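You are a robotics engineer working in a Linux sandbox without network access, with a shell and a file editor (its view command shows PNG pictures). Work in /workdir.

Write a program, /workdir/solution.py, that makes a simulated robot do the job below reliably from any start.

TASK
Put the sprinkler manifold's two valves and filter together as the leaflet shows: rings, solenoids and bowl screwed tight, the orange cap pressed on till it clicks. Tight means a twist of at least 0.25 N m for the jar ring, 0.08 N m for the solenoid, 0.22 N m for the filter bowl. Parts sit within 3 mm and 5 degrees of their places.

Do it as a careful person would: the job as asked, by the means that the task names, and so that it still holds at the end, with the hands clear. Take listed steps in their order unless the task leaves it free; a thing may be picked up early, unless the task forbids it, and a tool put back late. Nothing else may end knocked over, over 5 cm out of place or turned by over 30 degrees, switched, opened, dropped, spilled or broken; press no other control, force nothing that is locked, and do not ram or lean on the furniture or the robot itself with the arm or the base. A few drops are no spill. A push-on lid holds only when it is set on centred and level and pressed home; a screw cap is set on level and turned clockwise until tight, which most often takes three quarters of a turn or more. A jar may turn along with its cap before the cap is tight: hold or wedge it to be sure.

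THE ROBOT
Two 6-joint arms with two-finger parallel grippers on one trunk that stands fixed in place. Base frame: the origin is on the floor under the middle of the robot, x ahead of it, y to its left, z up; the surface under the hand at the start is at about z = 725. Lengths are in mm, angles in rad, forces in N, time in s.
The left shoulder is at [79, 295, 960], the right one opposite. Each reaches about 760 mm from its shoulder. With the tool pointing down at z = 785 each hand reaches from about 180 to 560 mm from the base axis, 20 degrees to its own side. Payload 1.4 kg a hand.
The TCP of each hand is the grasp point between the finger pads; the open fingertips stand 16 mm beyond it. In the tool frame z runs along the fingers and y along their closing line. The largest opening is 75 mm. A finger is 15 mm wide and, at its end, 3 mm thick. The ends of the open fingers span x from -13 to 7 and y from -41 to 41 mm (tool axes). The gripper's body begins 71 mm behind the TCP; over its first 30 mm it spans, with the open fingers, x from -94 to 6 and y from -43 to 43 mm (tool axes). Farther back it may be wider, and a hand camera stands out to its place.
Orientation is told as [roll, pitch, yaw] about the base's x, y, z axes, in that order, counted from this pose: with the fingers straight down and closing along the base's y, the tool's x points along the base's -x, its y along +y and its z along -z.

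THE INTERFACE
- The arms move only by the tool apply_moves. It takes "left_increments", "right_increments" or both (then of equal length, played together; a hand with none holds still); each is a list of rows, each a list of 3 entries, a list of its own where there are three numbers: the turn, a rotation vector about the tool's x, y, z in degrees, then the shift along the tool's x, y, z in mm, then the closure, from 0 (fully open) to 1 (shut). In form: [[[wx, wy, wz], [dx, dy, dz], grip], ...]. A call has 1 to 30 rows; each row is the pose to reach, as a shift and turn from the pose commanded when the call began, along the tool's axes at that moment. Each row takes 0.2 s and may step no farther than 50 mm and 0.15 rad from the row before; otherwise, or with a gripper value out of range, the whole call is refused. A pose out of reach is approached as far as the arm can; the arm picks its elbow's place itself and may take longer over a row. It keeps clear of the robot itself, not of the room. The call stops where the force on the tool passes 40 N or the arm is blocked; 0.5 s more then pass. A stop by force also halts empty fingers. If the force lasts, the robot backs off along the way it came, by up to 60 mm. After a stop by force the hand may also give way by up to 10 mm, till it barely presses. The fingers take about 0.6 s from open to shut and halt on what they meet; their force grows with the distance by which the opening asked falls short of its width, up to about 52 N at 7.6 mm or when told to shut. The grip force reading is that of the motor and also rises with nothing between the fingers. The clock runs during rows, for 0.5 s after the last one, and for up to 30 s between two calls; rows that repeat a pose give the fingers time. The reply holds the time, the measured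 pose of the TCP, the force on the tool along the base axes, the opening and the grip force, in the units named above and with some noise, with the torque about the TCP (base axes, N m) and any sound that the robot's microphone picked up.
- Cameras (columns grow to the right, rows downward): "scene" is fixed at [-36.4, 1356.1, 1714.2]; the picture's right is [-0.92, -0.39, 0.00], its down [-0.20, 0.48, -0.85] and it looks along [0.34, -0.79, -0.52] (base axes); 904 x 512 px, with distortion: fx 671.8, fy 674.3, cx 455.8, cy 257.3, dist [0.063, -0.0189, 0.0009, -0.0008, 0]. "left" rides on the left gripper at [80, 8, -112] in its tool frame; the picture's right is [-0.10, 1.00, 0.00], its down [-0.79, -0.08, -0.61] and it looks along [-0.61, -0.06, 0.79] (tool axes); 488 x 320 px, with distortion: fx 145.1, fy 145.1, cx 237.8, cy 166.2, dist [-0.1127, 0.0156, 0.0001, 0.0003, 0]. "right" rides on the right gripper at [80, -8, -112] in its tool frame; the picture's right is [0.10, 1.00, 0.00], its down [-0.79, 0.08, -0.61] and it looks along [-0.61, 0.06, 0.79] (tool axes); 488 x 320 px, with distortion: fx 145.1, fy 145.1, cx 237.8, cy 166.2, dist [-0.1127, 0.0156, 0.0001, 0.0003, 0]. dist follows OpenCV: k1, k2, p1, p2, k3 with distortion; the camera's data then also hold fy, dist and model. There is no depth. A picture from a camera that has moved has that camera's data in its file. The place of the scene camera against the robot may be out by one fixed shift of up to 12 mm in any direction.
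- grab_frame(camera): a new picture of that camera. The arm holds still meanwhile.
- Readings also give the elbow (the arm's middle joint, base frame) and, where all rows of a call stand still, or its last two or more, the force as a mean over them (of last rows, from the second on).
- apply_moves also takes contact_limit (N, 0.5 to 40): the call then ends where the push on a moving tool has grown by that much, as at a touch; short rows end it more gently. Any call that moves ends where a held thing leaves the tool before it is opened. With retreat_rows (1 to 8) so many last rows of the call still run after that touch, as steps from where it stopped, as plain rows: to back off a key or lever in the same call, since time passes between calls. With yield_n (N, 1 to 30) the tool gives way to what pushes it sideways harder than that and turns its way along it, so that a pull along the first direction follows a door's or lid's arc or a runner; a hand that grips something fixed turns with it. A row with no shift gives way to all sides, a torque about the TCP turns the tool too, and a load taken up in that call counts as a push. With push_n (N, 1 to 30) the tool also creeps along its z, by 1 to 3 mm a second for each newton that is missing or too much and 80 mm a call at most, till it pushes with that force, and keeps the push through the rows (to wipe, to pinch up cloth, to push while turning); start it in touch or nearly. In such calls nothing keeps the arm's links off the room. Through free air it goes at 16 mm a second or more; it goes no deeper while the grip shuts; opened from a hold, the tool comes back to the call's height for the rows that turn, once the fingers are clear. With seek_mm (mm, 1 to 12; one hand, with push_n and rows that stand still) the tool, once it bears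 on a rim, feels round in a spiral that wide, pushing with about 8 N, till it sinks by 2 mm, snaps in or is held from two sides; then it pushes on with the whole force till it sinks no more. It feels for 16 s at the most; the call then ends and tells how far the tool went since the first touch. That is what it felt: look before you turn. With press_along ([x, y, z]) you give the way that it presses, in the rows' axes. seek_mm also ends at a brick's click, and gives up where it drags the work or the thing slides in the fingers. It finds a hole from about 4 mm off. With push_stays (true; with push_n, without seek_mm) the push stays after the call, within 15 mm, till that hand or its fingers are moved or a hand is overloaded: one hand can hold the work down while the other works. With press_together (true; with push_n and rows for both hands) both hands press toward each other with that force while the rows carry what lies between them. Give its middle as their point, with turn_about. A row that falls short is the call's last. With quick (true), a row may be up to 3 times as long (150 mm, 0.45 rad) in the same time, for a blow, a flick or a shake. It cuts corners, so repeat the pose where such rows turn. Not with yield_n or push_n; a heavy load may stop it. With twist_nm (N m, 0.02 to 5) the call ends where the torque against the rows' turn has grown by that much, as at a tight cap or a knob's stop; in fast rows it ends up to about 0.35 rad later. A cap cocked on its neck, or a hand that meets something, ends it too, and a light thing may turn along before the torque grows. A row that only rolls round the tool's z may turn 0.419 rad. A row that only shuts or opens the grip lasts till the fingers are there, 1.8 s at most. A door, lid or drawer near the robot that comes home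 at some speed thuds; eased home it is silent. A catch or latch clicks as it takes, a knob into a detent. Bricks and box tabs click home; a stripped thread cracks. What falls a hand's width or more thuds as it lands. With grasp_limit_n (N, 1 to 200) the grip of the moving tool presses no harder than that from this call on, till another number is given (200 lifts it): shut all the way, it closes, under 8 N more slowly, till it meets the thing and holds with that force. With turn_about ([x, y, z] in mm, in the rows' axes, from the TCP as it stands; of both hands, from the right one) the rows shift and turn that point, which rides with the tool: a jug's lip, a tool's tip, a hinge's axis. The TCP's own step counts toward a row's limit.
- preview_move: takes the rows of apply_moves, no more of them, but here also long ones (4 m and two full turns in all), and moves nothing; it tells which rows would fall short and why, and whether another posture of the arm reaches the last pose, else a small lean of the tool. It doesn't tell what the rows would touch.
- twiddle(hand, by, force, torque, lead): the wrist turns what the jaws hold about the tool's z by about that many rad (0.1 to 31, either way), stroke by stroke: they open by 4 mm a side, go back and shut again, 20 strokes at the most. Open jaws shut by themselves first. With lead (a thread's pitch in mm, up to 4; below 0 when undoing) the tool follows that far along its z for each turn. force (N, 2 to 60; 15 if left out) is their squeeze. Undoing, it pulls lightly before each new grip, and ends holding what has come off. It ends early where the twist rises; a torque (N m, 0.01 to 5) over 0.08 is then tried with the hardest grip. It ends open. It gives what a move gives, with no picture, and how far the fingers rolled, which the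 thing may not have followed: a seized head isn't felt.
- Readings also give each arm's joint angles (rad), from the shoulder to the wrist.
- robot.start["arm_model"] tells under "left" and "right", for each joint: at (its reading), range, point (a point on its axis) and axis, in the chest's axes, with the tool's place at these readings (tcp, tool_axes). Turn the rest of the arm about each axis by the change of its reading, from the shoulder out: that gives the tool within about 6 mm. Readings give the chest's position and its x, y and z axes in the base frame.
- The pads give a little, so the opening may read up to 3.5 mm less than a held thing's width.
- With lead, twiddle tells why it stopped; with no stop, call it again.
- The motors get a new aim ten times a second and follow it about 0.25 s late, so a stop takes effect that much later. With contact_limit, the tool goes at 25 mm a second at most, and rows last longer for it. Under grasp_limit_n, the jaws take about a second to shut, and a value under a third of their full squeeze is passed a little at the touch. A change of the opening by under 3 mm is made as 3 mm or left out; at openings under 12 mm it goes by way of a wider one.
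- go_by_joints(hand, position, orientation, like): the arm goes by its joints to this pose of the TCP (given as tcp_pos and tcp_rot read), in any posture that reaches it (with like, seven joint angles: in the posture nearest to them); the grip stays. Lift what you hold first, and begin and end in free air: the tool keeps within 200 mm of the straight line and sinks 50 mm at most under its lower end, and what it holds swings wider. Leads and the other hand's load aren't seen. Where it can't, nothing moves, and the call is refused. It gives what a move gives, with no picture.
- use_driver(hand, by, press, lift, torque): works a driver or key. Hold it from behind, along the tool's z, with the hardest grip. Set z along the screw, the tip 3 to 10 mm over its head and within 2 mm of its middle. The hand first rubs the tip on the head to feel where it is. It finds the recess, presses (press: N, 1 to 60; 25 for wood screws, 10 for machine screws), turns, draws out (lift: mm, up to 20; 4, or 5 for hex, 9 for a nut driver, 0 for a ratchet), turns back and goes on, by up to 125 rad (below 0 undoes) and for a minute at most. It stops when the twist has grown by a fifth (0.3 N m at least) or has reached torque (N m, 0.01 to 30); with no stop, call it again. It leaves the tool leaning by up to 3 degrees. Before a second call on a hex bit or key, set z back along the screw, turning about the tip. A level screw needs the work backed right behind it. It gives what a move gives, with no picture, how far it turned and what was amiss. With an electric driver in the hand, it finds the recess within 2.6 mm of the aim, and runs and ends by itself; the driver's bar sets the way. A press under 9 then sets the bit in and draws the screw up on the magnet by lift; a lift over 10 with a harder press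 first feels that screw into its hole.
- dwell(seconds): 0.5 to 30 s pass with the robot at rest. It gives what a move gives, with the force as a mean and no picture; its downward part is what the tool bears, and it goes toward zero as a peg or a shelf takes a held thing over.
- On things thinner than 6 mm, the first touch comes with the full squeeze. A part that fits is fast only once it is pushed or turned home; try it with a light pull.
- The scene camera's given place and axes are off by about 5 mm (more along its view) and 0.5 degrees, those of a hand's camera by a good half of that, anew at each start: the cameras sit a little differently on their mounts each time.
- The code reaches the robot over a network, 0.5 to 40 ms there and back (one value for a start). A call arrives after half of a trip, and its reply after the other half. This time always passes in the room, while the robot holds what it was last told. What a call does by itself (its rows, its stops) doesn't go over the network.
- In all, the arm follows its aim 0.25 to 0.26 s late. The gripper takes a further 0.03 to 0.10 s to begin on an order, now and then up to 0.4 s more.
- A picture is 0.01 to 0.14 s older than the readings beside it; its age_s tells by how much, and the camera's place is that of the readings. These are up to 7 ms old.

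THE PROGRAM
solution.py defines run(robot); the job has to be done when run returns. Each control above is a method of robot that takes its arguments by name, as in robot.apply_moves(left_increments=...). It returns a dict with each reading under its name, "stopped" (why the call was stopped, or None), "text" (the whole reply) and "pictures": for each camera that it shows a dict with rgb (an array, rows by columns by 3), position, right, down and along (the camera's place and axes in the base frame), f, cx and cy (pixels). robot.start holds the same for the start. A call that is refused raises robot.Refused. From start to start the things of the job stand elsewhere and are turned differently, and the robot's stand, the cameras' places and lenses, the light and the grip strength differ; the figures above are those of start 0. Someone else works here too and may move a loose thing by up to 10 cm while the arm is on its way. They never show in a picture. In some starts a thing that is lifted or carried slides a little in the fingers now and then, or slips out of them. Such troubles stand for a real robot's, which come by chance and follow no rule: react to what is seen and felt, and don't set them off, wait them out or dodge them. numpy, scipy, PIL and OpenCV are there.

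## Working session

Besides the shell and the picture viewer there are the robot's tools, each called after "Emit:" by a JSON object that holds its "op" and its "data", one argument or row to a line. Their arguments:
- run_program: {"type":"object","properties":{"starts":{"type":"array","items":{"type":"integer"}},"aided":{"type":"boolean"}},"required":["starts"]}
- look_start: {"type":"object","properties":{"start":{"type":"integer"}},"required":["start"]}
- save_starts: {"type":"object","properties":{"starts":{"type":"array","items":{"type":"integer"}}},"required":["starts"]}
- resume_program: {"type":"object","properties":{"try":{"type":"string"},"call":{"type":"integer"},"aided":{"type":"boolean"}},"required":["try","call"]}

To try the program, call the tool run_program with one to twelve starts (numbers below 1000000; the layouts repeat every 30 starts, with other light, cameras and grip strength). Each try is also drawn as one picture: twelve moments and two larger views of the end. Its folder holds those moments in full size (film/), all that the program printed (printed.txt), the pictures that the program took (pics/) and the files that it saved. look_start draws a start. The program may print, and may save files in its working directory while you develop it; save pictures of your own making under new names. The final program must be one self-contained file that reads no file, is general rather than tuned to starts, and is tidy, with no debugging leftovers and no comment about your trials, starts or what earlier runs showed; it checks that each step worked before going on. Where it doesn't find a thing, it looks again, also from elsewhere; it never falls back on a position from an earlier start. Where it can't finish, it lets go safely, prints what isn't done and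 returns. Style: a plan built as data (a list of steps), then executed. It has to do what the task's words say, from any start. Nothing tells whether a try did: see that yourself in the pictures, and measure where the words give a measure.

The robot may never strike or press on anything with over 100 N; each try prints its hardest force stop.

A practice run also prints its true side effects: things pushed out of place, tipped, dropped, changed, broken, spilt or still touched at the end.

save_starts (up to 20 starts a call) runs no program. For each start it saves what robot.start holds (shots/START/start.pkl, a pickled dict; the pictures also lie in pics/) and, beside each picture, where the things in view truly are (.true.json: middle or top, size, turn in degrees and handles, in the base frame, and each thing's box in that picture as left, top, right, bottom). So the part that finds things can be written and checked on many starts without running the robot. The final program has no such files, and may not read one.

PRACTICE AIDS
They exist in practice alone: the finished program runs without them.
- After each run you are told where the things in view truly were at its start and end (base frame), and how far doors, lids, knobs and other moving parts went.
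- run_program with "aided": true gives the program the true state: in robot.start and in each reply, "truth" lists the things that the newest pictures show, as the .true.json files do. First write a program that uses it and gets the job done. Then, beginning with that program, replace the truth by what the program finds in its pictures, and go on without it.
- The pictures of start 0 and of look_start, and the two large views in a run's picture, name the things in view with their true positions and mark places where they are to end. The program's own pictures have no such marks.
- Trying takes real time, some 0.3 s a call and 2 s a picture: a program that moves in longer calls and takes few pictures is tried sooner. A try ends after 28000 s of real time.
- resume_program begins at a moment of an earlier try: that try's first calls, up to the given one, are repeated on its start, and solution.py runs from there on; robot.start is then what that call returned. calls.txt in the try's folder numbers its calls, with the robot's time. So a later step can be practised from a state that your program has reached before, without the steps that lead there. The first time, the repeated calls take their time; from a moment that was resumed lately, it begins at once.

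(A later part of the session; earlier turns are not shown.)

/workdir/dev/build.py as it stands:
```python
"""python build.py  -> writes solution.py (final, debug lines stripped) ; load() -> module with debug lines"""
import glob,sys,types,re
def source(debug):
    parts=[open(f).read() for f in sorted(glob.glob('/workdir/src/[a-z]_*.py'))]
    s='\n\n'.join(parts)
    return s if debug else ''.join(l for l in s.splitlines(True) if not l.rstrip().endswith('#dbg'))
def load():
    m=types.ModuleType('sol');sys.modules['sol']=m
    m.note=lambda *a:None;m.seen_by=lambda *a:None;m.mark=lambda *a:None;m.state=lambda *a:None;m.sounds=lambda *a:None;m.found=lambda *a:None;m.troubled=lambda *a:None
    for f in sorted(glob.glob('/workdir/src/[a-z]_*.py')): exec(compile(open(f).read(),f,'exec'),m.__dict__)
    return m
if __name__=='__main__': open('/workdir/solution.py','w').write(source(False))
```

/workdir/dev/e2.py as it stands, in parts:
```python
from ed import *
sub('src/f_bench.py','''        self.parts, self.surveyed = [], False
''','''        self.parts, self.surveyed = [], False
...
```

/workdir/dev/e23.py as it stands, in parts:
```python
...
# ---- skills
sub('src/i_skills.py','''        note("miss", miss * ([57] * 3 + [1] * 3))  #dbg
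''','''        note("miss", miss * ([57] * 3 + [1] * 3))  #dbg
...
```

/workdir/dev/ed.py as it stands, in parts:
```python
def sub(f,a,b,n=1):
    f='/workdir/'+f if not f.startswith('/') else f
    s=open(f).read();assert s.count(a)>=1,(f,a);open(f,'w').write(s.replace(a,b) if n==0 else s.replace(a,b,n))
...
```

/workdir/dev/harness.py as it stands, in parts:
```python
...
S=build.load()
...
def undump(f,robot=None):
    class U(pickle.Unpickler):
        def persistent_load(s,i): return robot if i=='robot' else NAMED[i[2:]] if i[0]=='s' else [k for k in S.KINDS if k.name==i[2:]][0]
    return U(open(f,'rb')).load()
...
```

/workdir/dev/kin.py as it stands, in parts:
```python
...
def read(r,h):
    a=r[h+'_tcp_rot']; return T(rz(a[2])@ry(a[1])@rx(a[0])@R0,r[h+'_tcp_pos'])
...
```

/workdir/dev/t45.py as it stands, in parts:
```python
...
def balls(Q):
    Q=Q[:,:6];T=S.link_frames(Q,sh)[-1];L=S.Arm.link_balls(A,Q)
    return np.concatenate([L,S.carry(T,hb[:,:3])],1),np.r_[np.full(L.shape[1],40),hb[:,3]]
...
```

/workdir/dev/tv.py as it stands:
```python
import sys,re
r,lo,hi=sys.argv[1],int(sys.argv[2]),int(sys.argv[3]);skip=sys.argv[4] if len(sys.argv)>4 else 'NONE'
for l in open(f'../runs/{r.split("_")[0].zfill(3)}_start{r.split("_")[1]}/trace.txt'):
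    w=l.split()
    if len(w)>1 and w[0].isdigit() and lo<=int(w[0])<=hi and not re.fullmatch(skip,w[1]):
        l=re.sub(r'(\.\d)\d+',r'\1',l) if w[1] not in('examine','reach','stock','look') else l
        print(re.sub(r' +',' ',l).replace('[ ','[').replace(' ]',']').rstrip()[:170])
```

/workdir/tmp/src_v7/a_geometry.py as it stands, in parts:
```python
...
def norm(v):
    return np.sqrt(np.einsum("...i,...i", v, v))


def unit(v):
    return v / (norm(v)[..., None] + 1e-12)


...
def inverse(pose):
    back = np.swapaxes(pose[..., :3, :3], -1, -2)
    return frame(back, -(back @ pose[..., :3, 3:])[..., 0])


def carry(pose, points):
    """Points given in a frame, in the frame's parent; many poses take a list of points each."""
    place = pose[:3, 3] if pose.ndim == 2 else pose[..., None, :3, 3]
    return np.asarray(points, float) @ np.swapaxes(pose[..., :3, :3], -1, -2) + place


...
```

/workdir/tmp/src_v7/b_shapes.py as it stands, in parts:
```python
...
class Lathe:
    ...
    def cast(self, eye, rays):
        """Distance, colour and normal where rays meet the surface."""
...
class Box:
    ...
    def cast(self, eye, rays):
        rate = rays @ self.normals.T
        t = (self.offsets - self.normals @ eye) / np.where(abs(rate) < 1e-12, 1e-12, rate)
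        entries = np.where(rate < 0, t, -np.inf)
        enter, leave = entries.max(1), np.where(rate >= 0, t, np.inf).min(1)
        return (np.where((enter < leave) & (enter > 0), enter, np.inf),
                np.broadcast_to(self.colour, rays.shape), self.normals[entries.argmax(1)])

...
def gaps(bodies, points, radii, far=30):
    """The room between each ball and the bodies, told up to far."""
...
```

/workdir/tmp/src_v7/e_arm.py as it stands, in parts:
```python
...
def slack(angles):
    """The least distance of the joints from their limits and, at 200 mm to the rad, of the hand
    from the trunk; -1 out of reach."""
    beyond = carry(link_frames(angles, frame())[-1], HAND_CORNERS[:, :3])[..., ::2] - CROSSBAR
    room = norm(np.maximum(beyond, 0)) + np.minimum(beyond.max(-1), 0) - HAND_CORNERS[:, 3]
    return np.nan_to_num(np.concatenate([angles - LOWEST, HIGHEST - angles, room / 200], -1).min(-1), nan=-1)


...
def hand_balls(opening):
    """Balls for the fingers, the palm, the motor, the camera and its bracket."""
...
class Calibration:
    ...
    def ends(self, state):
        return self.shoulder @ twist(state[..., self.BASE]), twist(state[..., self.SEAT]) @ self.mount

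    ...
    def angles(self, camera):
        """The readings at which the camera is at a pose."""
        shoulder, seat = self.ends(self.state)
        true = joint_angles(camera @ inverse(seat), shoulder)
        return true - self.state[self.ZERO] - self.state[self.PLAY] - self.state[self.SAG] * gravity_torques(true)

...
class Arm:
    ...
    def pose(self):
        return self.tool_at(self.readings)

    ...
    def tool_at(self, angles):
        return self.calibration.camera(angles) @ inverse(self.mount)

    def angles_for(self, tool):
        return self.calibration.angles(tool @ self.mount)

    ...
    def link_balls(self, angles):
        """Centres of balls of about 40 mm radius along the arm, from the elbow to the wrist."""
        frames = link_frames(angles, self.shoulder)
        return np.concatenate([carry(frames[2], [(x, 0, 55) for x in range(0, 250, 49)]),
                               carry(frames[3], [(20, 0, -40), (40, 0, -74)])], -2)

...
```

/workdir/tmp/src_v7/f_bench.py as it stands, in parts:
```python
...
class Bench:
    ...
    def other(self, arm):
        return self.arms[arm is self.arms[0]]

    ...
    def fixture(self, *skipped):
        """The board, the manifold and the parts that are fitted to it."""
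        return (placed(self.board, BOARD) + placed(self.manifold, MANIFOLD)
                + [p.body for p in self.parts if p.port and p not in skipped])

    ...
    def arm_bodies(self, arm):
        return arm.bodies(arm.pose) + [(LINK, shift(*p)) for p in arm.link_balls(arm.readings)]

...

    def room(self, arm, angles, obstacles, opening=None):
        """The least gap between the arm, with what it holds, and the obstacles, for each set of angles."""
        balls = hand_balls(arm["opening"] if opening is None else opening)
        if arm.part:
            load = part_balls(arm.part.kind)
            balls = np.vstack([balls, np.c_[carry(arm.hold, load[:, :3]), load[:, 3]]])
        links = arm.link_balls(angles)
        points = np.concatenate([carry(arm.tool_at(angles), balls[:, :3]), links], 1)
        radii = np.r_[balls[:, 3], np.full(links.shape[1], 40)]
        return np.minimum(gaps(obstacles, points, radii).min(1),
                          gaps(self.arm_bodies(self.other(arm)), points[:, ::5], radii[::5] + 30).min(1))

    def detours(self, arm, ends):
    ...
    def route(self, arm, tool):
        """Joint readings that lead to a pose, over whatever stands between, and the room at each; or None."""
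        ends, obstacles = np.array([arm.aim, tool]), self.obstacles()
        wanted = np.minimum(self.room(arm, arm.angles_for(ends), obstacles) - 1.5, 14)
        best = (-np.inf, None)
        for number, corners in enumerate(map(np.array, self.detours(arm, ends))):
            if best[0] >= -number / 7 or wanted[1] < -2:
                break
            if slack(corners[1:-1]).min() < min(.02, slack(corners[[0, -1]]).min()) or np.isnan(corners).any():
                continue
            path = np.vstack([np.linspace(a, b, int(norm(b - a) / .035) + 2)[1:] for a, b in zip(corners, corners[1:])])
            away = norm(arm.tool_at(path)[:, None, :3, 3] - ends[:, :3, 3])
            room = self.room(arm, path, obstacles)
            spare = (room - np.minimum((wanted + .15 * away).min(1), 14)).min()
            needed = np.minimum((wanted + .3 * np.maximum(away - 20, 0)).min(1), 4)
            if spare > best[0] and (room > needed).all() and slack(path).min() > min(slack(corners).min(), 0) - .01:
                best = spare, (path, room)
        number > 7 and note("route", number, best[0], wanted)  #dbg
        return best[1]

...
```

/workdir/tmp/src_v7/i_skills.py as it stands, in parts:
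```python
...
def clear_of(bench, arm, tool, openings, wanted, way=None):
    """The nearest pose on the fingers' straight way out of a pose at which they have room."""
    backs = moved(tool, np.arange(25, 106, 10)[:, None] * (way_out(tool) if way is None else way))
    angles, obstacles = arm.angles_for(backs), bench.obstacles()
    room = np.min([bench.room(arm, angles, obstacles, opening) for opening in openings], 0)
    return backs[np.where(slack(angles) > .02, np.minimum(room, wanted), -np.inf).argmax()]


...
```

```bash
cd /workdir/dev; cat > t87.py <<'EOF'
from harness import *
import glob
for r,n0 in [x.split(':') for x in sys.argv[1:]]:
    n0=int(n0);D=f'../runs/{r.split("_")[0].zfill(3)}_start{r.split("_")[1]}'
    f=[x for x in sorted(glob.glob(D+'/cases/*.pkl')) if int(x.split('/')[-1][:4])<=n0][-1];c=undump(f);b=c['b'];print(f)
    for arm in b.arms:
        ang=arm.readings[None];balls=S.hand_balls(arm['opening']);links=arm.link_balls(ang)
        pts=np.concatenate([S.carry(arm.tool_at(ang),balls[:,:3]),links],1);rad=np.r_[balls[:,3],np.full(links.shape[1],40)]
        ob=b.arm_bodies(b.other(arm))
        G=np.array([S.gaps([o],pts,rad,500)[0] for o in ob])
        i,j=np.unravel_index(G.argmin(),G.shape)
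        print(arm.hand,'full',G.min().round(1),'body',i,'ball',j,len(balls),balls[j] if j<len(balls) else 'link','sub',G[:,::5].min().round(1), 'tcp',np.round(S.carry(S.inverse(b.board),arm.pose[:3,3])))
EOF
python t87.py 26_86:204 26_69:830 26_86:238; grep -n "def gaps" -A22 ../src/b_shapes.py; ls ../runs/026_start69/film | head -20
```

```text
../runs/026_start86/cases/0195_hold.pkl
left full 47.5 body 0 ball 1 303 [ -5.82 -38.58  14.8    1.08] sub 52.5 tcp [ -8. 111. 174.]
right full 2.6 body 4 ball 261 303 [ -44.    0. -140.   36.] sub 8.5 tcp [39.  1. 85.]
../runs/026_start69/cases/0826_hold.pkl
left full 44.5 body 0 ball 1 303 [ -5.82 -20.38  14.8    1.08] sub 49.5 tcp [-46. 164. 147.]
right full 1.8 body 4 ball 211 303 [-58.  40. -95.   9.] sub 5.9 tcp [22. 94. 73.]
../runs/026_start86/cases/0230_hold.pkl
left full 53.1 body 0 ball 1 303 [ -5.82 -38.58  14.8    1.08] sub 57.6 tcp [ -0.  41. 151.]
right full 18.9 body 4 ball 261 303 [ -44.    0. -140.   36.] sub 22.2 tcp [ 37. -86.  84.]
131:def gaps(bodies, points, radii, far=30):
132-    """The room between each ball and the bodies, told up to far."""
133-    flat = points.reshape(-1, 3)
134-    radii = np.broadcast_to(radii, points.shape[:-1]).ravel()
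135-    room = np.full(len(flat), float(far))
136-    low, high = flat.min(0) - radii.max() - far, flat.max(0) + radii.max() + far
137-    squares = (flat * flat).sum(1)
138-    for shape, pose in bodies:
139-        middle = carry(pose, shape.middle)
140-        if norm(middle - np.clip(middle, low, high)) < shape.radius:
141-            near = np.flatnonzero(squares - 2 * flat @ middle + middle @ middle
142-                                  < (shape.radius + radii + far) ** 2)
143-            local = (flat[near] - pose[:3, 3]) @ pose[:3, :3]
144-            room[near] = np.minimum(room[near], shape.distance(local) - radii[near])
145-    return room.reshape(points.shape[:-1])
00_0s.png
01_67s.png
02_103s.png
03_180s.png
04_250s.png
05_395s.png
06_541s.png
07_783s.png
08_928s.png
09_1145s.png
10_1342s.png
11_1577s.png
```

```bash
cd /workdir; sed -n 1,130p src/b_shapes.py
```

```text
# ---------------------------------------------------------------- shapes

class Lathe:
    """A body of revolution about z. Its profile runs anticlockwise through (r, z) or
    (r, z, colour); a colour holds from that corner on."""

    def __init__(self, profile, around=40, lengthwise=5):
        self.corners = np.array([p[:2] for p in profile], float)
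        colours = []
        for corner in profile[:-1]:
            colours.append(corner[2] if len(corner) > 2 else colours[-1])
        self.colours = np.array(colours, float)
        self.around, self.lengthwise = around, lengthwise
        self.sides = np.diff(self.corners, axis=0)
        self.normals = unit(self.sides[:, ::-1] * [1, -1])
        r, z = self.corners.T
        self.middle = Z * (z.min() + z.max()) / 2
        self.radius = np.hypot(r, z - self.middle[2]).max()
        self.drums, levels = [], np.unique(z)
        walls = np.maximum(r[:-1], r[1:])
        for low, high in zip(levels, levels[1:]):
            rising, falling = (z[:-1] <= low) & (z[1:] >= high), (z[:-1] >= high) & (z[1:] <= low)
            drum = [walls[rising].max(), walls[falling].max(initial=-99), low, high]
            if self.drums and self.drums[-1][:2] == drum[:2]:
                drum[2] = self.drums.pop()[2]
            self.drums.append(drum)

    def distance(self, points, wider_than=0):
        """How far points are from the body, taken as a stack of drums; negative inside."""
        r, z = np.hypot(points[..., 0], points[..., 1]), points[..., 2]
        least = np.full(r.shape, np.inf)
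        for outer, inner, low, high in self.drums:
            if outer > wider_than:
                a, b = np.maximum(r - outer, inner - r), np.maximum(low - z, z - high)
                outside = np.hypot(np.maximum(a, 0), np.maximum(b, 0))
                least = np.minimum(least, outside + np.minimum(np.maximum(a, b), 0))
        return least

    def cast(self, eye, rays):
        """Distance, colour and normal where rays meet the surface."""
        nr, nz = self.normals.T
        r0, z0 = self.corners[:-1].T
        k = nr * r0 + nz * (z0 - eye[2])
        a = np.outer(rays[:, 0] ** 2 + rays[:, 1] ** 2, nr ** 2) - np.outer(rays[:, 2] ** 2, nz ** 2)
        b = np.outer(rays[:, :2] @ eye[:2], nr ** 2) + np.outer(rays[:, 2], nz * k)
        root = np.sqrt(np.maximum(b * b - a * (nr ** 2 * (eye[:2] @ eye[:2]) - k * k), 0))
        t = np.stack([-b - root, -b + root], 1) / np.where(abs(a) < 1e-12, 1e-12, a)[:, None]
        x, y, z = (eye[i] + t * rays[:, i, None, None] for i in range(3))
        dr, dz = np.sqrt(x * x + y * y) - r0, z - z0
        share = (dr * self.sides[:, 0] + dz * self.sides[:, 1]) / norm(self.sides) ** 2
        on_side = (t > 0) & (share >= 0) & (share <= 1) & (abs(dr * nr + dz * nz) < .01)
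        t = np.where(on_side, t, np.inf).reshape(len(rays), -1)
        side, t = t.argmin(1) % len(nr), t.min(1)
        outward = unit(eye[:2] + rays[:, :2] * np.minimum(t, 1e4)[:, None])
        return t, self.colours[side], np.c_[outward * nr[side, None], nz[side]]

    def outline(self, eye):
        """Points, directions and lengths of the rims and of the flanks as seen from the eye."""
        rims = self.corners[self.corners[:, 0] > 0]
        r, z = np.repeat(rims, self.around, 0).T
        a = np.tile(np.arange(self.around) * 2 * np.pi / self.around, len(rims))
        pieces = [(np.c_[r * np.cos(a), r * np.sin(a), z], np.c_[-np.sin(a), np.cos(a), 0 * a],
                   r * 2 * np.pi / self.around)]
        n = self.lengthwise
        for corner, side, normal in zip(self.corners, self.sides, self.normals):
            if normal[0] > .05:
                reach = corner[0] + normal[1] / normal[0] * (corner[1] - eye[2])
                half = np.arccos(np.clip(reach / (norm(eye[:2]) + 1e-9), -1, 1))
                for a in np.arctan2(eye[1], eye[0]) + np.array([half, -half]):
                    plane = np.array([[np.cos(a), np.sin(a), 0], Z])
                    pieces.append(((corner + (np.arange(n)[:, None] + .5) / n * side) @ plane,
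                                   np.tile(unit(side) @ plane, (n, 1)), np.full(n, norm(side) / n)))
        return [np.concatenate(p) for p in zip(*pieces)]


class Box:
    """A block between two values of x, y and z; a slope (normal, offset) may cut a piece off."""

    def __init__(self, x, y, z, colour=(np.nan,) * 3, counts=(8, 8, 1), slopes=()):
        low, high = np.sort([x, y, z]).T.astype(float)
        self.middle, self.half, self.radius = (low + high) / 2, (high - low) / 2, norm(high - low) / 2
        self.colour, self.counts = np.array(colour, float), counts
        self.normals = np.vstack([EYE, -EYE] + [s[0] for s in slopes])
        self.offsets = np.r_[high, -low, [s[1] for s in slopes]]

    def distance(self, points):
        beyond = abs(points - self.middle) - self.half
        return norm(np.maximum(beyond, 0)) + np.minimum(beyond.max(-1), 0)

    def cast(self, eye, rays):
        rate = rays @ self.normals.T
        t = (self.offsets - self.normals @ eye) / np.where(abs(rate) < 1e-12, 1e-12, rate)
        entries = np.where(rate < 0, t, -np.inf)
        enter, leave = entries.max(1), np.where(rate >= 0, t, np.inf).min(1)
        return (np.where((enter < leave) & (enter > 0), enter, np.inf),
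                np.broadcast_to(self.colour, rays.shape), self.normals[entries.argmax(1)])

    def outline(self, eye):
        pieces = []
        for i, n in enumerate(self.counts):
            spans = [(-1, 1)] * 3
            spans[i] = (2 * np.arange(n) + 1) / n - 1
            pieces.append((self.middle + np.stack(grid(*spans), 1) * self.half,
                           np.tile(EYE[i], (4 * n, 1)), np.full(4 * n, 2 * self.half[i] / n)))
        return [np.concatenate(p) for p in zip(*pieces)]


def placed(pose, bodies):
    """A body is a pair of shape and pose."""
    return [(shape, pose @ own) for shape, own in bodies]


def cast(bodies, eye, rays):
    """Distance, shaded colour and number of the first body that each ray meets."""
    depth, colour = np.full(len(rays), np.inf), np.full(rays.shape, np.nan)
    owner = np.full(len(rays), -1)
    for i, (shape, pose) in enumerate(bodies):
        middle = carry(pose, shape.middle) - eye
        ahead = rays @ middle
        near = np.flatnonzero((middle @ middle - ahead ** 2 < shape.radius ** 2)
                              & (ahead - shape.radius < depth) & (ahead + shape.radius > 0))
        if len(near):
            t, paint, normal = shape.cast((eye - pose[:3, 3]) @ pose[:3, :3], rays[near] @ pose[:3, :3])
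            hit = t < depth[near]
            near = near[hit]
            depth[near], owner[near] = t[hit], i
            colour[near] = paint[hit] * (.78 + .22 * normal[hit] @ pose[2, :3])[:, None]
    return depth, colour, owner
```

```bash
cd /workdir/dev; cat > e1.py <<'EOF'
from ed import *
sub('src/b_shapes.py','''        beyond = abs(points - self.middle) - self.half
        return norm(np.maximum(beyond, 0)) + np.minimum(beyond.max(-1), 0)
''','''        beyond = abs(points - self.middle) - self.half
        past_slopes = (points @ self.normals[6:].T - self.offsets[6:]).max(-1, initial=-np.inf)
        return np.maximum(norm(np.maximum(beyond, 0)) + np.minimum(beyond.max(-1), 0), past_slopes)
''')
sub('src/f_bench.py','''    def room(self, arm, angles, obstacles, opening=None):
        """The least gap between the arm, with what it holds, and the obstacles, for each set of angles."""
''','''    def rooms(self, arm, angles, obstacles, opening=None):
        """For each set of angles, how far the arm, with what it holds, is from the obstacles, and
        how much more than 30 mm from the other arm."""
''')
sub('src/f_bench.py','''        return np.minimum(gaps(obstacles, points, radii).min(1),
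                          gaps(self.arm_bodies(self.other(arm)), points[:, ::5], radii[::5] + 30).min(1))
''','''        return np.c_[gaps(obstacles, points, radii).min(1),
                     gaps(self.arm_bodies(self.other(arm)), points[:, ::5], radii[::5] + 30).min(1)]

    def room(self, *arguments):
        return self.rooms(*arguments).min(1)
''')
sub('src/f_bench.py','''        wanted = np.minimum(self.room(arm, arm.angles_for(ends), obstacles) - 1.5, 14)
''','''        wanted = np.minimum(self.rooms(arm, arm.angles_for(ends), obstacles) - 1.5, 14)
''')
sub('src/f_bench.py','''wanted[1] < -2:''','''wanted[1].min() < -2:''')
sub('src/f_bench.py','''            away = norm(arm.tool_at(path)[:, None, :3, 3] - ends[:, :3, 3])
            room = self.room(arm, path, obstacles)
''','''            away = norm(arm.tool_at(path)[:, None, :3, 3] - ends[:, :3, 3])[..., None]
            room = self.rooms(arm, path, obstacles)
''')
sub('src/f_bench.py','''best = spare, (path, room)''','''best = spare, (path, room.min(1))''')
sub('src/i_skills.py','''    room = np.min([bench.room(arm, angles, obstacles, opening) for opening in openings], 0)
    return backs[np.where(slack(angles) > .02, np.minimum(room, wanted), -np.inf).argmax()]
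''','''    room, apart = np.min([bench.rooms(arm, angles, obstacles, opening) for opening in openings], 0).T
    return backs[np.where((slack(angles) > .02) & (apart > -25), np.minimum(room, wanted), -np.inf).argmax()]
''')
EOF
python e1.py; grep -n "slopes=" ../src/*.py; python tv.py 26_88 0 2000 'look|miss|hold|held|guide' | grep -n -A45 "BEGIN 6" | head -90
```

```text
../src/b_shapes.py:79:    def __init__(self, x, y, z, colour=(np.nan,) * 3, counts=(8, 8, 1), slopes=()):
../src/e_arm.py:23:FINGER_SHAPES = [Box((-75, 7), (0, 24 * s), (-60, 15), BLACK, slopes=[((-.72, 0, .69), 15.5), ((0, .95 * s, .3), 7)])
104:261 BEGIN 6 jar ring middle valve t 0
105-261 route 12 -1.6 [-3.8 14.]
106-266 examine jar ring (89,196,8.4) t0 q0.75 sh0.39 e1.00 TRUE t0 err(0.9,0.4,-0.6)
107-266 STEP jar ring middle valve [202.1 0. -0.3] 0
108-266 plan jar ring [('left', 45, 8.4, [-0.0, 0.0, 1.0, 572.6, -43.9, 785.0])]
109-269 reach jar ring (89,196,8.5) t0 q0.79 sh0.50 e1.00 rival1.0 d0.4 TRUE t0 err(1.0,0.1,-0.5)
110-269 refit jar ring 3 [0.1 -0.6 0. 0.0 -0.0 0.0] 0.4
111-272 shut 57.7 58.8 23.0
112-281 sink [1.9 -1.2 94.4 -5.0 1.8] lag [1.2 0.3 -1.0]
113-282 sink [1.9 -1.1 87.3 -4.9 1.8] lag [1.3 0.2 -0.5]
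114-283 sink [2.7 -1.1 80.2 -4.9 1.8] lag [0.5 0.1 -0.6]
115-284 sink [1.9 -0.4 73.4 -4.9 1.8] lag [0.5 -0.1 -0.9]
116-285 sink [1.7 -0.4 70.5 -4.9 1.8] lag [0.7 -0.1 -1.2]
117-291 entry [-1.7 0.4 65.7 -4.7 1.5] lag [0.3 -0.0 -1.0]
118-292 enter [1.1 0.0 56.9 -0.5 0.2] lag [-0.6 -0.6 -1.5]
119-293 sink [-0.2 0.0 48.3 -0.3 -0.2] lag [-0.0 -0.4 -1.1]
120-300 examine jar ring (40,-0,57.0) t1 q0.59 sh0.49 e1.10 TRUE t0 err(-0.1,-0.2,-1.0)
121-300 STEP jar ring middle valve [0.2 0.8 48.2] 0
122-300 stroke right 130.0 40.0
123-306 refit jar ring 1 [-0.0 0.0 -0. -0.1 0.1 0.5] 0.4
124-306 screw jar ring (41,1,57.6) t0 TRUE t0 err(1.1,0.6,-0.4)
125-306 drag [1.5 2.9] lag [0. 0.] lead [0. 0.] h 48.8
126-308 turn 129.5 57.7 23.3 []
127-312 refit jar ring 1 [0. 0. 0. 0. 0. 0.] 0.0
128-312 screw jar ring (42,0,56.5) t0 TRUE t0 err(0.9,0.2,-0.5)
129-312 drag [8.3 -2.3] lag [-0.8 0.0] lead [-5. 1.6] h 47.7
130-314 turn 129.3 57.7 24.1 []
131-318 refit jar ring 1 [0. 0. 0. 0. 0. 0.] 0.0
132-318 screw jar ring (42,1,55.4) t0 TRUE t0 err(0.5,-0.0,-0.6)
133-318 drag [2.8 1.4] lag [-0.5 -0.2] lead [-5. 0.5] h 46.6
134-320 turn 128.3 58.1 23.0 []
135-324 refit jar ring 1 [0. 0. 0. 0. 0. 0.] 0.0
136-324 screw jar ring (40,1,54.4) t0 TRUE t0 err(0.0,1.3,-0.6)
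137-324 drag [8.1 4.0] lag [-2.7 -2.0] lead [-5. -2.2] h 45.6
138-326 turn 127.3 57.7 24.1 []
139-330 refit jar ring 1 [-0.0 -0.0 -0. -0.0 0.0 0.2] 0.0
140-330 screw jar ring (40,1,53.6) t0 TRUE t0 err(-4.0,6.3,-7.4)
141-330 drag [-0. -0.] lag [-6.4 -6.9] lead [-5. -2.2] h 44.8
142-332 turn 129.9 57.7 28.8 []
143-336 refit jar ring 1 [0. 0. 0. 0. 0. 0.] 0.0
144-336 screw jar ring (40,1,52.5) t0 TRUE t0 err(1.0,4.3,-7.5)
145-336 drag [0. 0.] lag [-3.6 -3.8] lead [-5. -2.2] h 43.7
146-338 turn 129.7 57.7 29.0 []
147-342 refit jar ring 1 [0.2 0.2 0. 0.2 -0.1 -1.3] 0.0
148-342 screw jar ring (40,1,50.1) t0 TRUE t0 err(-0.8,3.1,-8.9)
149-342 drag [0. 0.] lag [-4.7 -3.1] lead [-5. -2.2] h 41.3
```

```bash
cd /workdir/dev; python tv.py 26_88 300 335 'xxx' | head -50; for s in 76 65 61 72 66 73 75 77 78 86 69 88; do python tv.py 26_$s 0 3000 'xxx' | grep -E "stroke|BEGIN" | grep -B1 stroke | grep -v '^--' | awk '{printf "%s ", $0; if ($2=="stroke") print ""}' | sed -e 's/[0-9]* BEGIN//; s/ t [0-9]*//' | tr '\n' '|'; echo; done; cat t85.py
```

```text
300 look left share 0.51 fits 1 step [0.06 0.06 -0.22 -0.87 -1.66 -0.9] man [-0.77 0.2 0.44]
300 examine jar ring (40,-0,57.0) t1 q0.59 sh0.49 e1.10 TRUE t0 err(-0.1,-0.2,-1.0)
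300 STEP jar ring middle valve [0.2 0.8 48.2] 0
300 stroke right 130.0 40.0
304 look right share 0.43 fits 1 step [-0.03 0.15 0.25 -3.04 0.79 -0.88] man [-0.83 0.47 1.07]
306 look right share 0.43 fits 1 step [0.37 0.05 -0.05 -0.43 -2.38 -0.39] man [-1.25 1.29 1.41]
306 refit jar ring 1 [-0.0 0.0 -0. -0.1 0.1 0.5] 0.4
306 screw jar ring (41,1,57.6) t0 TRUE t0 err(1.1,0.6,-0.4)
306 drag [1.5 2.9] lag [0. 0.] lead [0. 0.] h 48.8
308 turn 129.5 57.7 23.3 []
312 look right share 0.43 fits 2 step [0.14 0.78 0.33 -7.71 1.87 -6.49] man [-1.42 1.87 1.14]
312 refit jar ring 1 [0. 0. 0. 0. 0. 0.] 0.0
312 screw jar ring (42,0,56.5) t0 TRUE t0 err(0.9,0.2,-0.5)
312 drag [8.3 -2.3] lag [-0.8 0.0] lead [-5. 1.6] h 47.7
314 turn 129.3 57.7 24.1 []
318 look right share 0.37 fits 2 step [-0.18 1.2 0.09 -2.9 -0.65 -6.9] man [-0.39 1.53 1.22]
318 refit jar ring 1 [0. 0. 0. 0. 0. 0.] 0.0
318 screw jar ring (42,1,55.4) t0 TRUE t0 err(0.5,-0.0,-0.6)
318 drag [2.8 1.4] lag [-0.5 -0.2] lead [-5. 0.5] h 46.6
320 turn 128.3 58.1 23.0 []
324 look right share 0.26 fits 2 step [-0.34 2.13 0.02 -9.11 -3.7 -11.48] man [1.07 0.02 0.51]
324 refit jar ring 1 [0. 0. 0. 0. 0. 0.] 0.0
324 screw jar ring (40,1,54.4) t0 TRUE t0 err(0.0,1.3,-0.6)
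324 drag [8.1 4.0] lag [-2.7 -2.0] lead [-5. -2.2] h 45.6
326 turn 127.3 57.7 24.1 []
330 look right share 0.1 fits 3 step [0. 0. 0. 0. -0. 0.] man [1.07 0.02 0.51]
330 refit jar ring 1 [-0.0 -0.0 -0. -0.0 0.0 0.2] 0.0
330 screw jar ring (40,1,53.6) t0 TRUE t0 err(-4.0,6.3,-7.4)
330 drag [-0. -0.] lag [-6.4 -6.9] lead [-5. -2.2] h 44.8
332 turn 129.9 57.7 28.8 []
 6 jar ring middle valve 268 stroke right 110.0 35.0 | 7 jar ring right valve 401 stroke right 130.0 30.0 | 10 solenoid middle valve 604 stroke right 130.0 65.0 | 11 solenoid right valve 727 stroke right 130.0 39.9 | 14 filter bowl filter 1068 stroke left 110.0 64.9 |
 6 jar ring middle valve 279 stroke left 90.0 60.0 | 7 jar ring right valve 408 stroke right 90.0 49.9 | 10 solenoid middle valve 612 stroke left 110.0 74.9 | 11 solenoid right valve 728 stroke right 110.0 65.0 | 14 filter bowl filter 1081 stroke left 110.0 54.9 |
 6 jar ring middle valve 299 stroke right 90.0 45.0 | 7 jar ring right valve 451 stroke right 110.0 44.9 | 10 solenoid middle valve 653 stroke right 110.0 64.9 | 11 solenoid right valve 768 stroke right 110.0 64.9 | 14 filter bowl filter 1111 stroke left 90.0 69.9 |
 6 jar ring middle valve 270 stroke left 110.0 60.0 | 7 jar ring right valve 391 stroke right 110.0 40.0 | 10 solenoid middle valve 592 stroke left 110.0 65.0 | 11 solenoid right valve 713 stroke right 130.0 60.0 | 14 filter bowl filter 976 stroke left 130.0 59.9 |
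 6 jar ring middle valve 339 stroke left 110.0 35.0 | 7 jar ring right valve 452 stroke right 110.0 34.9 | 10 solenoid middle valve 686 stroke left 130.0 64.9 | 11 solenoid right valve 799 stroke right 130.0 65.0 | 14 filter bowl filter 1189 stroke left 130.0 39.9 |
 6 jar ring middle valve 280 stroke right 70.0 40.0 | 7 jar ring right valve 448 stroke right 90.0 49.9 | 10 solenoid middle valve 659 stroke right 110.0 64.9 | 11 solenoid right valve 793 stroke right 110.0 64.9 | 14 filter bowl filter 1127 stroke left 110.0 69.9 |
 6 jar ring middle valve 268 stroke right 110.0 35.0 | 7 jar ring right valve 409 stroke right 130.0 34.9 | 10 solenoid middle valve 696 stroke right 130.0 64.9 | 11 solenoid right valve 808 stroke right 130.0 44.9 | 14 filter bowl filter 1049 stroke left 110.0 44.9 |
 6 jar ring middle valve 264 stroke right 110.0 35.0 | 7 jar ring right valve 388 stroke right 130.0 34.9 | 10 solenoid middle valve 576 stroke right 130.0 64.9 | 11 solenoid right valve 706 stroke right 130.0 44.9 | 14 filter bowl filter 965 stroke left 110.0 59.9 |
 6 jar ring middle valve 266 stroke right 90.0 45.0 | 7 jar ring right valve 418 stroke right 110.0 55.0 | 10 solenoid middle valve 616 stroke right 110.0 64.9 | 11 solenoid right valve 735 stroke right 110.0 54.9 | 14 filter bowl filter 1047 stroke left 110.0 69.9 |

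 6 jar ring middle valve 284 stroke left 110.0 60.0 | 7 jar ring right valve 402 stroke right 110.0 39.9 | 10 solenoid middle valve 599 stroke left 130.0 69.9 | 11 solenoid right valve 708 stroke right 130.0 65.0 |
 6 jar ring middle valve 300 stroke right 130.0 40.0 |713 stroke right 110.0 35.0 |719 TROUBLE jar ring Trouble('the fingers missed the jar ring') stroke<screw 
from harness import *
import glob,re
# screwing: start heading, look steps, drags
for D in sorted(glob.glob('../runs/02[46]_start*')):
    L=open(D+'/trace.txt').read().splitlines();E={l['n']:l for l in undump(D+'/end.pkl')['log']};cur=None;out=[]
    for l in L:
        w=l.split()
        if len(w)<2: continue
        if w[1]=='BEGIN': name=w[2]
        if w[1]=='stroke': cur=dict(name=name,hand=w[2],span=w[3],tilt=w[4],steps=[],sh=[],drag=[],head=None);out.append(cur)
        if w[1]=='look': last=l
        if w[1]=='drag' and cur:
            n=[float(x) for x in re.findall(r'-?\d+\.?\d*',last.split('step')[1])]
            cur['steps'].append(np.linalg.norm(n[3:6]));cur['sh'].append(float(last.split()[4]));cur['drag'].append(np.hypot(*[float(x) for x in re.findall(r'-?\d+\.?\d*',l.split('drag')[1])[:2]]))
            if cur['head'] is None:
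                k=int(w[0]);k=max(x for x in E if x<=k and E[x]['call']=='apply_moves');cur['head']=np.degrees(E[k][cur['hand']+'_tcp_rot'][2])
    print(D[-10:],' '.join(f"{c['name']}{c['hand'][0]}{c['head']:.0f}/{float(c['span']):.0f}:s{np.mean(c['steps']):.0f},{max(c['steps']):.0f}d{max(c['drag']):.0f}" for c in out if c['steps']))
```

```bash
cd /workdir/dev; ls ../runs/026_start88/cases | head -100 | tr '\n' ' '; cat > t88.py <<'EOF'
from harness import *
import glob,re
for D in sorted(glob.glob('../runs/02[46]_start*')):
    L=open(D+'/trace.txt').read().splitlines();out=[];cur=None
    for l in L:
        w=l.split()
        if len(w)<2: continue
        if w[1]=='BEGIN': name=w[2]+w[-4]
        if w[1]=='stroke': cur=dict(name=name,hand=w[2],span=w[3],steps=[],sh=[],n=None);out.append(cur)
        if w[1]=='look': last=l
        if w[1]=='refit' and cur and cur['n'] is not None and len(cur['sh'])<len(cur['steps'])+1: cur['sh'].append(float(w[-1]))
        if w[1]=='drag' and cur:
            n=[float(x) for x in re.findall(r'-?\d+\.?\d*',last.split('step')[1])]
            cur['steps'].append(np.linalg.norm(n[3:6]))
            if cur['n'] is None: cur['n']=int(w[0])
    s=''
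    for c in out:
        if c['n'] is None: continue
        f=glob.glob(D+f"/cases/{c['n']:04d}_screw*.pkl")
        if not f: continue
        k=undump(f[0]);b=k['b'];arm=b.arms[c['hand']=='right'];eye=(arm.pose@arm.mount)[:3,3];part=k['part']
        d=S.gaps(b.fixture(part)[len(S.BOARD):],eye[None],0,200)[0]
        top=S.carry(part.pose,part.kind.length*S.Z);ray=S.unit(top-eye);hit=S.cast(b.fixture(part),eye,ray[None])[0][0]-S.norm(top-eye)
        s+=f" {c['name'][:4]}{c['hand'][0]}:d{d:.0f},h{min(hit,99):.0f},s{np.mean(c['steps']):.0f}/{max(c['steps']):.0f},v{np.mean(c['sh']):.1f}"
    print(D[-10:],s)
EOF
python t88.py
```

```text
0032_begin.pkl 0037_examine.pkl 0041_reach.pkl 0049_hold.pkl 0054_hold.pkl 0064_hold.pkl 0071_begin.pkl 0071_examine.pkl 0076_examine.pkl 0080_reach.pkl 0085_examine.pkl 0089_reach.pkl 0099_hold.pkl 0104_hold.pkl 0116_begin.pkl 0116_examine.pkl 0121_examine.pkl 0124_reach.pkl 0133_hold.pkl 0138_hold.pkl 0147_begin.pkl 0147_examine.pkl 0152_examine.pkl 0155_reach.pkl 0161_hold.pkl 0170_examine.pkl 0175_reach.pkl 0185_hold.pkl 0189_hold.pkl 0200_begin.pkl 0200_examine.pkl 0205_examine.pkl 0209_reach.pkl 0217_hold.pkl 0222_hold.pkl 0232_begin.pkl 0232_examine.pkl 0237_examine.pkl 0241_reach.pkl 0249_hold.pkl 0253_hold.pkl 0261_begin.pkl 0261_examine.pkl 0266_examine.pkl 0269_reach.pkl 0278_hold.pkl 0288_hold.pkl 0300_examine.pkl 0306_screw.pkl 0312_screw.pkl 0318_screw.pkl 0324_screw.pkl 0330_screw.pkl 0336_screw.pkl 0342_screw.pkl 0347_screw.pkl 0352_screw.pkl 0357_screw.pkl 0362_screw.pkl 0367_screw.pkl 0373_screw.pkl 0378_screw.pkl 0383_screw.pkl 0388_examine.pkl 0423_examine.pkl 0427_reach.pkl 0431_examine.pkl 0435_reach.pkl 0444_hold.pkl 0457_examine.pkl 0462_examine.pkl 0467_examine.pkl 0470_reach.pkl 0479_hold.pkl 0484_hold.pkl 0493_hold.pkl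 0497_hold.pkl 0506_examine.pkl 0511_examine.pkl 0515_reach.pkl 0525_hold.pkl 0532_hold.pkl 0542_hold.pkl 0551_hold.pkl 0555_hold.pkl 0561_hold.pkl 0570_hold.pkl 0574_hold.pkl 0582_examine.pkl 0586_examine.pkl 0591_examine.pkl 0594_reach.pkl 0601_examine.pkl 0605_reach.pkl 0616_hold.pkl 0622_hold.pkl 0632_examine.pkl 0635_reach.pkl 0670_examine.pkl 0674_reach.pkl 24_start30  6midl:d100,h-17,s1/4,v0.4 7rigr:d120,h-16,s1/3,v0.4 10mil:d83,h99,s1/2,v0.4 11rir:d111,h99,s2/3,v0.4 14bol:d91,h99,s2/4,v0.6
24_start31  6midr:d54,h-16,s1/2,v0.3 7rigr:d129,h-16,s1/3,v0.4
24_start35 
24_start37  6midl:d103,h-16,s1/4,v0.5 7rigr:d118,h-16,s1/3,v0.4 10mil:d86,h99,s1/3,v0.5 11rir:d110,h99,s1/3,v0.4 14bol:d81,h99,s1/2,v0.5
24_start38  6midl:d102,h-17,s2/4,v0.4 7rigr:d121,h-16,s1/3,v0.3 10mil:d89,h99,s1/3,v0.5 11rir:d93,h99,s2/3,v0.4 11rir:d124,h99,s1/4,v0.5 14bol:d96,h99,s1/2,v0.5
24_start40  6midl:d105,h-17,s1/4,v0.5 7rigr:d121,h-17,s1/3,v0.4 10mir:d37,h99,s1/4,v0.4 11rir:d136,h99,s1/3,v0.5 14bol:d95,h99,s1/3,v0.5
24_start42  6midl:d100,h-16,s1/4,v0.5 7rigr:d126,h-16,s1/2,v0.4
24_start46  6midr:d43,h-17,s1/4,v0.4 7rigr:d121,h-17,s1/2,v0.4 10mir:d40,h-95,s2/3,v0.4 11rir:d144,h99,s1/3,v0.6
24_start53  6midr:d49,h-89,s1/3,v0.4 7rigr:d128,h-17,s1/4,v0.4 10mir:d67,h99,s1/3,v0.5 11rir:d143,h86,s1/3,v0.5 14bol:d101,h99,s1/4,v0.7
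24_start55  6midl:d98,h-17,s1/4,v0.4 7rigr:d117,h-17,s1/2,v0.3 10mil:d82,h99,s1/3,v0.5 11rir:d114,h99,s1/3,v0.5 14bol:d78,h99,s1/2,v0.5
24_start56  6midr:d46,h-18,s1/2,v0.4 7rigr:d119,h-18,s1/3,v0.4
24_start58 
26_start61  6midr:d58,h-16,s1/5,v0.3 7rigr:d121,h-16,s1/3,v0.3 10mir:d50,h99,s1/3,v0.5 11rir:d120,h99,s1/3,v0.5 14bol:d92,h99,s1/5,v0.7
26_start65  6midl:d97,h-16,s1/4,v0.5 7rigr:d118,h-16,s1/3,v0.3 10mil:d79,h99,s2/5,v0.5 11rir:d112,h99,s1/4,v0.4 14bol:d89,h99,s2/5,v0.6
26_start66  6midl:d108,h-18,s1/3,v0.3 7rigr:d122,h-17,s1/3,v0.4 10mil:d85,h99,s1/4,v0.5 11rir:d116,h99,s1/2,v0.5 14bol:d83,h99,s1/3,v0.5
26_start69  6midl:d98,h-16,s1/4,v0.5 7rigr:d122,h-16,s1/3,v0.4 10mil:d75,h99,s2/3,v0.5 11rir:d115,h99,s1/3,v0.5
26_start72  6midl:d99,h-16,s1/3,v0.5 7rigr:d125,h-16,s1/3,v0.4 10mil:d99,h99,s1/2,v0.5 11rir:d125,h99,s1/3,v0.5 14bol:d79,h99,s1/3,v0.6
26_start73  6midr:d63,h-16,s1/3,v0.4 7rigr:d124,h-16,s1/4,v0.4 10mir:d43,h99,s1/3,v0.4 11rir:d118,h99,s1/2,v0.4 14bol:d79,h99,s1/3,v0.7
26_start75  6midr:d43,h-86,s1/3,v0.4 7rigr:d123,h-17,s1/3,v0.4 10mir:d41,h99,s2/3,v0.4 11rir:d137,h99,s1/2,v0.5 14bol:d115,h99,s1/4,v0.5
26_start76  6midr:d48,h-17,s1/3,v0.4 7rigr:d123,h-17,s1/3,v0.4 10mir:d41,h99,s1/3,v0.4 11rir:d143,h78,s1/3,v0.5 14bol:d100,h99,s1/3,v0.6
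26_start77  6midr:d46,h-93,s1/3,v0.4 7rigr:d126,h-16,s1/2,v0.4 10mir:d41,h99,s1/4,v0.4 11rir:d141,h99,s1/3,v0.5 14bol:d112,h99,s1/2,v0.6
26_start78  6midr:d46,h-16,s1/4,v0.3 7rigr:d127,h-16,s1/4,v0.4 10mir:d42,h99,s1/3,v0.4 11rir:d132,h99,s1/3,v0.5 14bol:d71,h99,s2/3,v0.7
26_start86 
26_start88  6midr:d37,h-100,s3/15,v0.0 6midr:d34,h-27,s0/0,vnan
numpy/_core/fromnumeric.py:3860: RuntimeWarning: Mean of empty slice.
  return _methods._mean(a, axis=axis, dtype=dtype,
numpy/_core/_methods.py:144: RuntimeWarning: invalid value encountered in scalar divide
  ret = ret.dtype.type(ret / rcount)
```

```bash
cd /workdir/dev; python t85.py 2>&1 | cut -c1-220; python tv.py 26_77 0 3000 'xxx' | grep -B12 -A3 "stopped" | cut -c1-200 | head -60
```

```text
24_start30 6l24/90:s1,4d4 7r68/90:s1,3d4 10l36/110:s1,2d2 11r74/110:s2,3d3 14l43/110:s2,4d2
24_start31 6r63/90:s1,2d3 7r72/110:s1,3d3
24_start35 
24_start37 6l28/110:s1,4d5 7r82/110:s1,3d3 10l50/130:s1,3d3 11r93/130:s1,3d2 14l54/130:s1,2d3
24_start38 6l24/90:s2,4d4 7r76/90:s1,3d3 10l37/110:s1,3d2 11r121/130:s2,3d3 11r88/110:s1,4d4 14l44/110:s1,2d2
24_start40 6l18/110:s1,4d4 7r83/110:s1,3d4 10r95/110:s1,4d3 11r93/130:s1,3d3 14l38/130:s1,3d2
24_start42 6l16/110:s1,4d4 7r81/110:s1,2d3
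24_start46 6r81/110:s1,4d3 7r82/130:s1,2d2 10r90/130:s2,3d3 11r80/130:s1,3d3
24_start53 6r79/110:s1,3d3 7r79/130:s1,4d4 10r78/110:s1,3d3 11r79/130:s1,3d3 14l31/110:s1,4d4
24_start55 6l34/110:s1,4d3 7r81/110:s1,2d3 10l47/130:s1,3d2 11r96/130:s1,3d3 14l54/130:s1,2d2
24_start56 6r79/130:s1,2d2 7r70/130:s1,3d3
24_start58 
26_start61 6r63/90:s1,5d4 7r64/110:s1,3d3 10r76/110:s1,3d3 11r76/110:s1,3d2 14l33/90:s1,5d4
26_start65 6l17/90:s1,4d4 7r76/90:s1,3d3 10l25/110:s2,5d2 11r91/110:s1,4d4 14l38/110:s2,5d3
26_start66 6l28/110:s1,3d3 7r83/110:s1,3d3 10l39/130:s1,4d3 11r101/130:s1,2d3 14l48/130:s1,3d3
26_start69 6l13/110:s1,4d5 7r81/110:s1,3d3 10l29/130:s2,3d3 11r94/130:s1,3d3
26_start72 6l16/110:s1,3d3 7r82/110:s1,3d3 10l25/110:s1,2d2 11r90/130:s1,3d3 14l35/130:s1,3d2
26_start73 6r61/70:s1,3d3 7r72/90:s1,4d4 10r84/110:s1,3d3 11r75/110:s1,2d2 14l50/110:s1,3d2
26_start75 6r83/110:s1,3d3 7r84/130:s1,3d3 10r98/130:s2,3d2 11r84/130:s1,2d2 14l33/110:s1,4d3
26_start76 6r71/110:s1,3d3 7r81/130:s1,3d3 10r90/130:s1,3d3 11r81/130:s1,3d3 14l28/110:s1,3d2
26_start77 6r83/110:s1,3d3 7r84/130:s1,2d2 10r95/130:s1,4d3 11r84/130:s1,3d3 14l22/110:s1,2d2
26_start78 6r74/90:s1,4d3 7r88/110:s1,4d3 10r90/110:s1,3d2 11r77/110:s1,3d3 14l44/110:s2,3d2
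26_start86 
26_start88 6r89/130:s3,15d9 6r71/110:s0,0d0
645 look right share 0.56 fits 1 step [0.02 -0.27 -0.27 0.97 -1.4 0.56] man [1.01 -0.06 -1.06]
645 examine solenoid (40,0,107.0) t1 q0.42 sh0.52 e1.10 TRUE t0 err(1.2,0.3,-4.0)
645 STEP solenoid middle valve [0.6 1.4 83.9] 0
645 BEGIN 11 solenoid right valve t 0
647 look right share 0.58 fits 1 step [0.35 0.53 0.04 0.66 -0.18 -0.38] man [0.9 -0.04 -0.89]
649 look right share 0.61 fits 1 step [0.08 0.49 -0.35 -2.12 1.53 0.11] man [0.89 0.07 -1.06]
649 examine solenoid (-188,-215,1.6) t90 q0.41 sh0.44 e1.00 TRUE t90 err(2.8,-2.1,0.6)
649 STEP solenoid right valve [263.2 89.9 -21.5] 0
649 plan solenoid [('right', 50, 33.2, [-0.0, 0.0, 1.0, 569.4, -194.4, 825.4])]
652 look right share 0.37 fits 1 step [0.81 0.14 0.06 -5.8 -1.42 -1.96] man [0.28 -1.04 -0.36]
652 reach solenoid (-189,-215,1.6) t89 q0.42 sh0.43 e0.55 rival1.8 d1.0 TRUE t90 err(1.8,-2.3,0.6)
652 refit solenoid 3 [0.3 0.3 -0.0 -0.4 0.0 0.7] 0.4
653 stopped right stopped in row 5 (right hand): the force on the tool passed its limit at 47 N (the reading
653 TROUBLE solenoid Trouble('the hand was stopped') home_in<reach_for<take<bring
657 look right share 0.59 fits 1 step [0.21 0.4 0.04 1.26 1.22 -0.07] man [0.56 -0.16 -0.55]
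659 look right share 0.61 fits 1 step [-0.01 0.27 -0.24 -1.52 1.34 0.51] man [0.69 0.7 -0.8]
659 examine solenoid (-189,-215,2.3) t89 q0.41 sh0.46 e1.00 TRUE t90 err(2.4,-1.9,1.3)
659 STEP solenoid right valve [263.8 89.0 -20.8] 0
659 plan solenoid [('right', 45, 42.2, [-0.0, 0.0, 1.0, 569.7, -194.3, 825.4])]
662 look right share 0.6 fits 1 step [-0.09 0.02 0.15 -2.14 -1.76 -1.37] man [0.78 0.42 -0.8]
662 reach solenoid (-189,-215,1.9) t89 q0.39 sh0.46 e0.55 rival1.8 d0.6 TRUE t90 err(2.0,-2.2,0.9)
662 refit solenoid 3 [0.1 0.1 -0.0 -0.2 0.0 0.3] 0.4
663 stopped right stopped in row 5 (right hand): the force on the tool passed its limit at 50 N (the reading
663 TROUBLE solenoid Trouble('the hand was stopped') home_in<reach_for<take<bring
667 look right share 0.59 fits 1 step [0.11 0.27 0.02 -0.48 0.13 0.11] man [0.76 -0.16 -0.63]
669 look right share 0.62 fits 1 step [0.05 0.25 -0.3 -1.4 0.82 0.61] man [0.76 0.56 -0.88]
669 examine solenoid (-188,-215,1.6) t90 q0.42 sh0.43 e1.00 TRUE t90 err(2.7,-1.7,0.6)
--
775 STEP solenoid right valve [0.3 1.2 83.2] 0
775 BEGIN 12 gasket filter t 0
777 look right share 0.45 fits 1 step [-0.03 -0.01 -0.02 1.27 0.8 -0.85] man [0.1 0.78 -0.07]
779 look right share 0.53 fits 1 step [-0.04 -0.03 -0.06 0.55 1.67 -0.21] man [0.11 0.74 -0.05]
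779 examine gasket (-7,-212,9.4) t1 q0.50 sh0.58 e0.85 TRUE t0 err(0.6,-0.1,-0.6)
779 STEP gasket filter [301.9 0.8 7.2] 0
782 look right share 0.56 fits 1 step [0.03 -0.15 0.05 0.54 1.84 -0.48] man [0.13 0.8 -0.19]
782 reach gasket (-7,-212,9.3) t1 q0.36 sh0.53 e0.85 rival0.9 d0.4 TRUE t0 err(0.9,-0.1,-0.7)
782 refit gasket 3 [-0.0 0.3 0. 0.0 0.0 -0.0] 0.5
783 miss [-0.2 -0.2 -0.7 1.2 -0.4 -1.9]
784 miss [-0.0 0.1 -0.0 -1.2 -0.4 -0.4]
785 miss [0.0 0.1 0.1 0.1 0.4 0.1]
793 stopped right stopped in row 10 (right hand): the held thing left the tool; the commanded pose is now th
797 look right share 0.51 fits 1 step [-0.03 -0.04 -0.34 0.79 -1.48 -0.1] man [0.13 0.71 -0.13]
799 look right share 0.44 fits 1 step [-0.06 -0.1 -0.2 0.34 -0.43 -0.19] man [0.16 0.64 -0.06]
799 examine gasket (-6,-225,10.3) t21 q0.65 sh0.47 e0.85 TRUE t21 err(0.5,0.4,-0.7)
```

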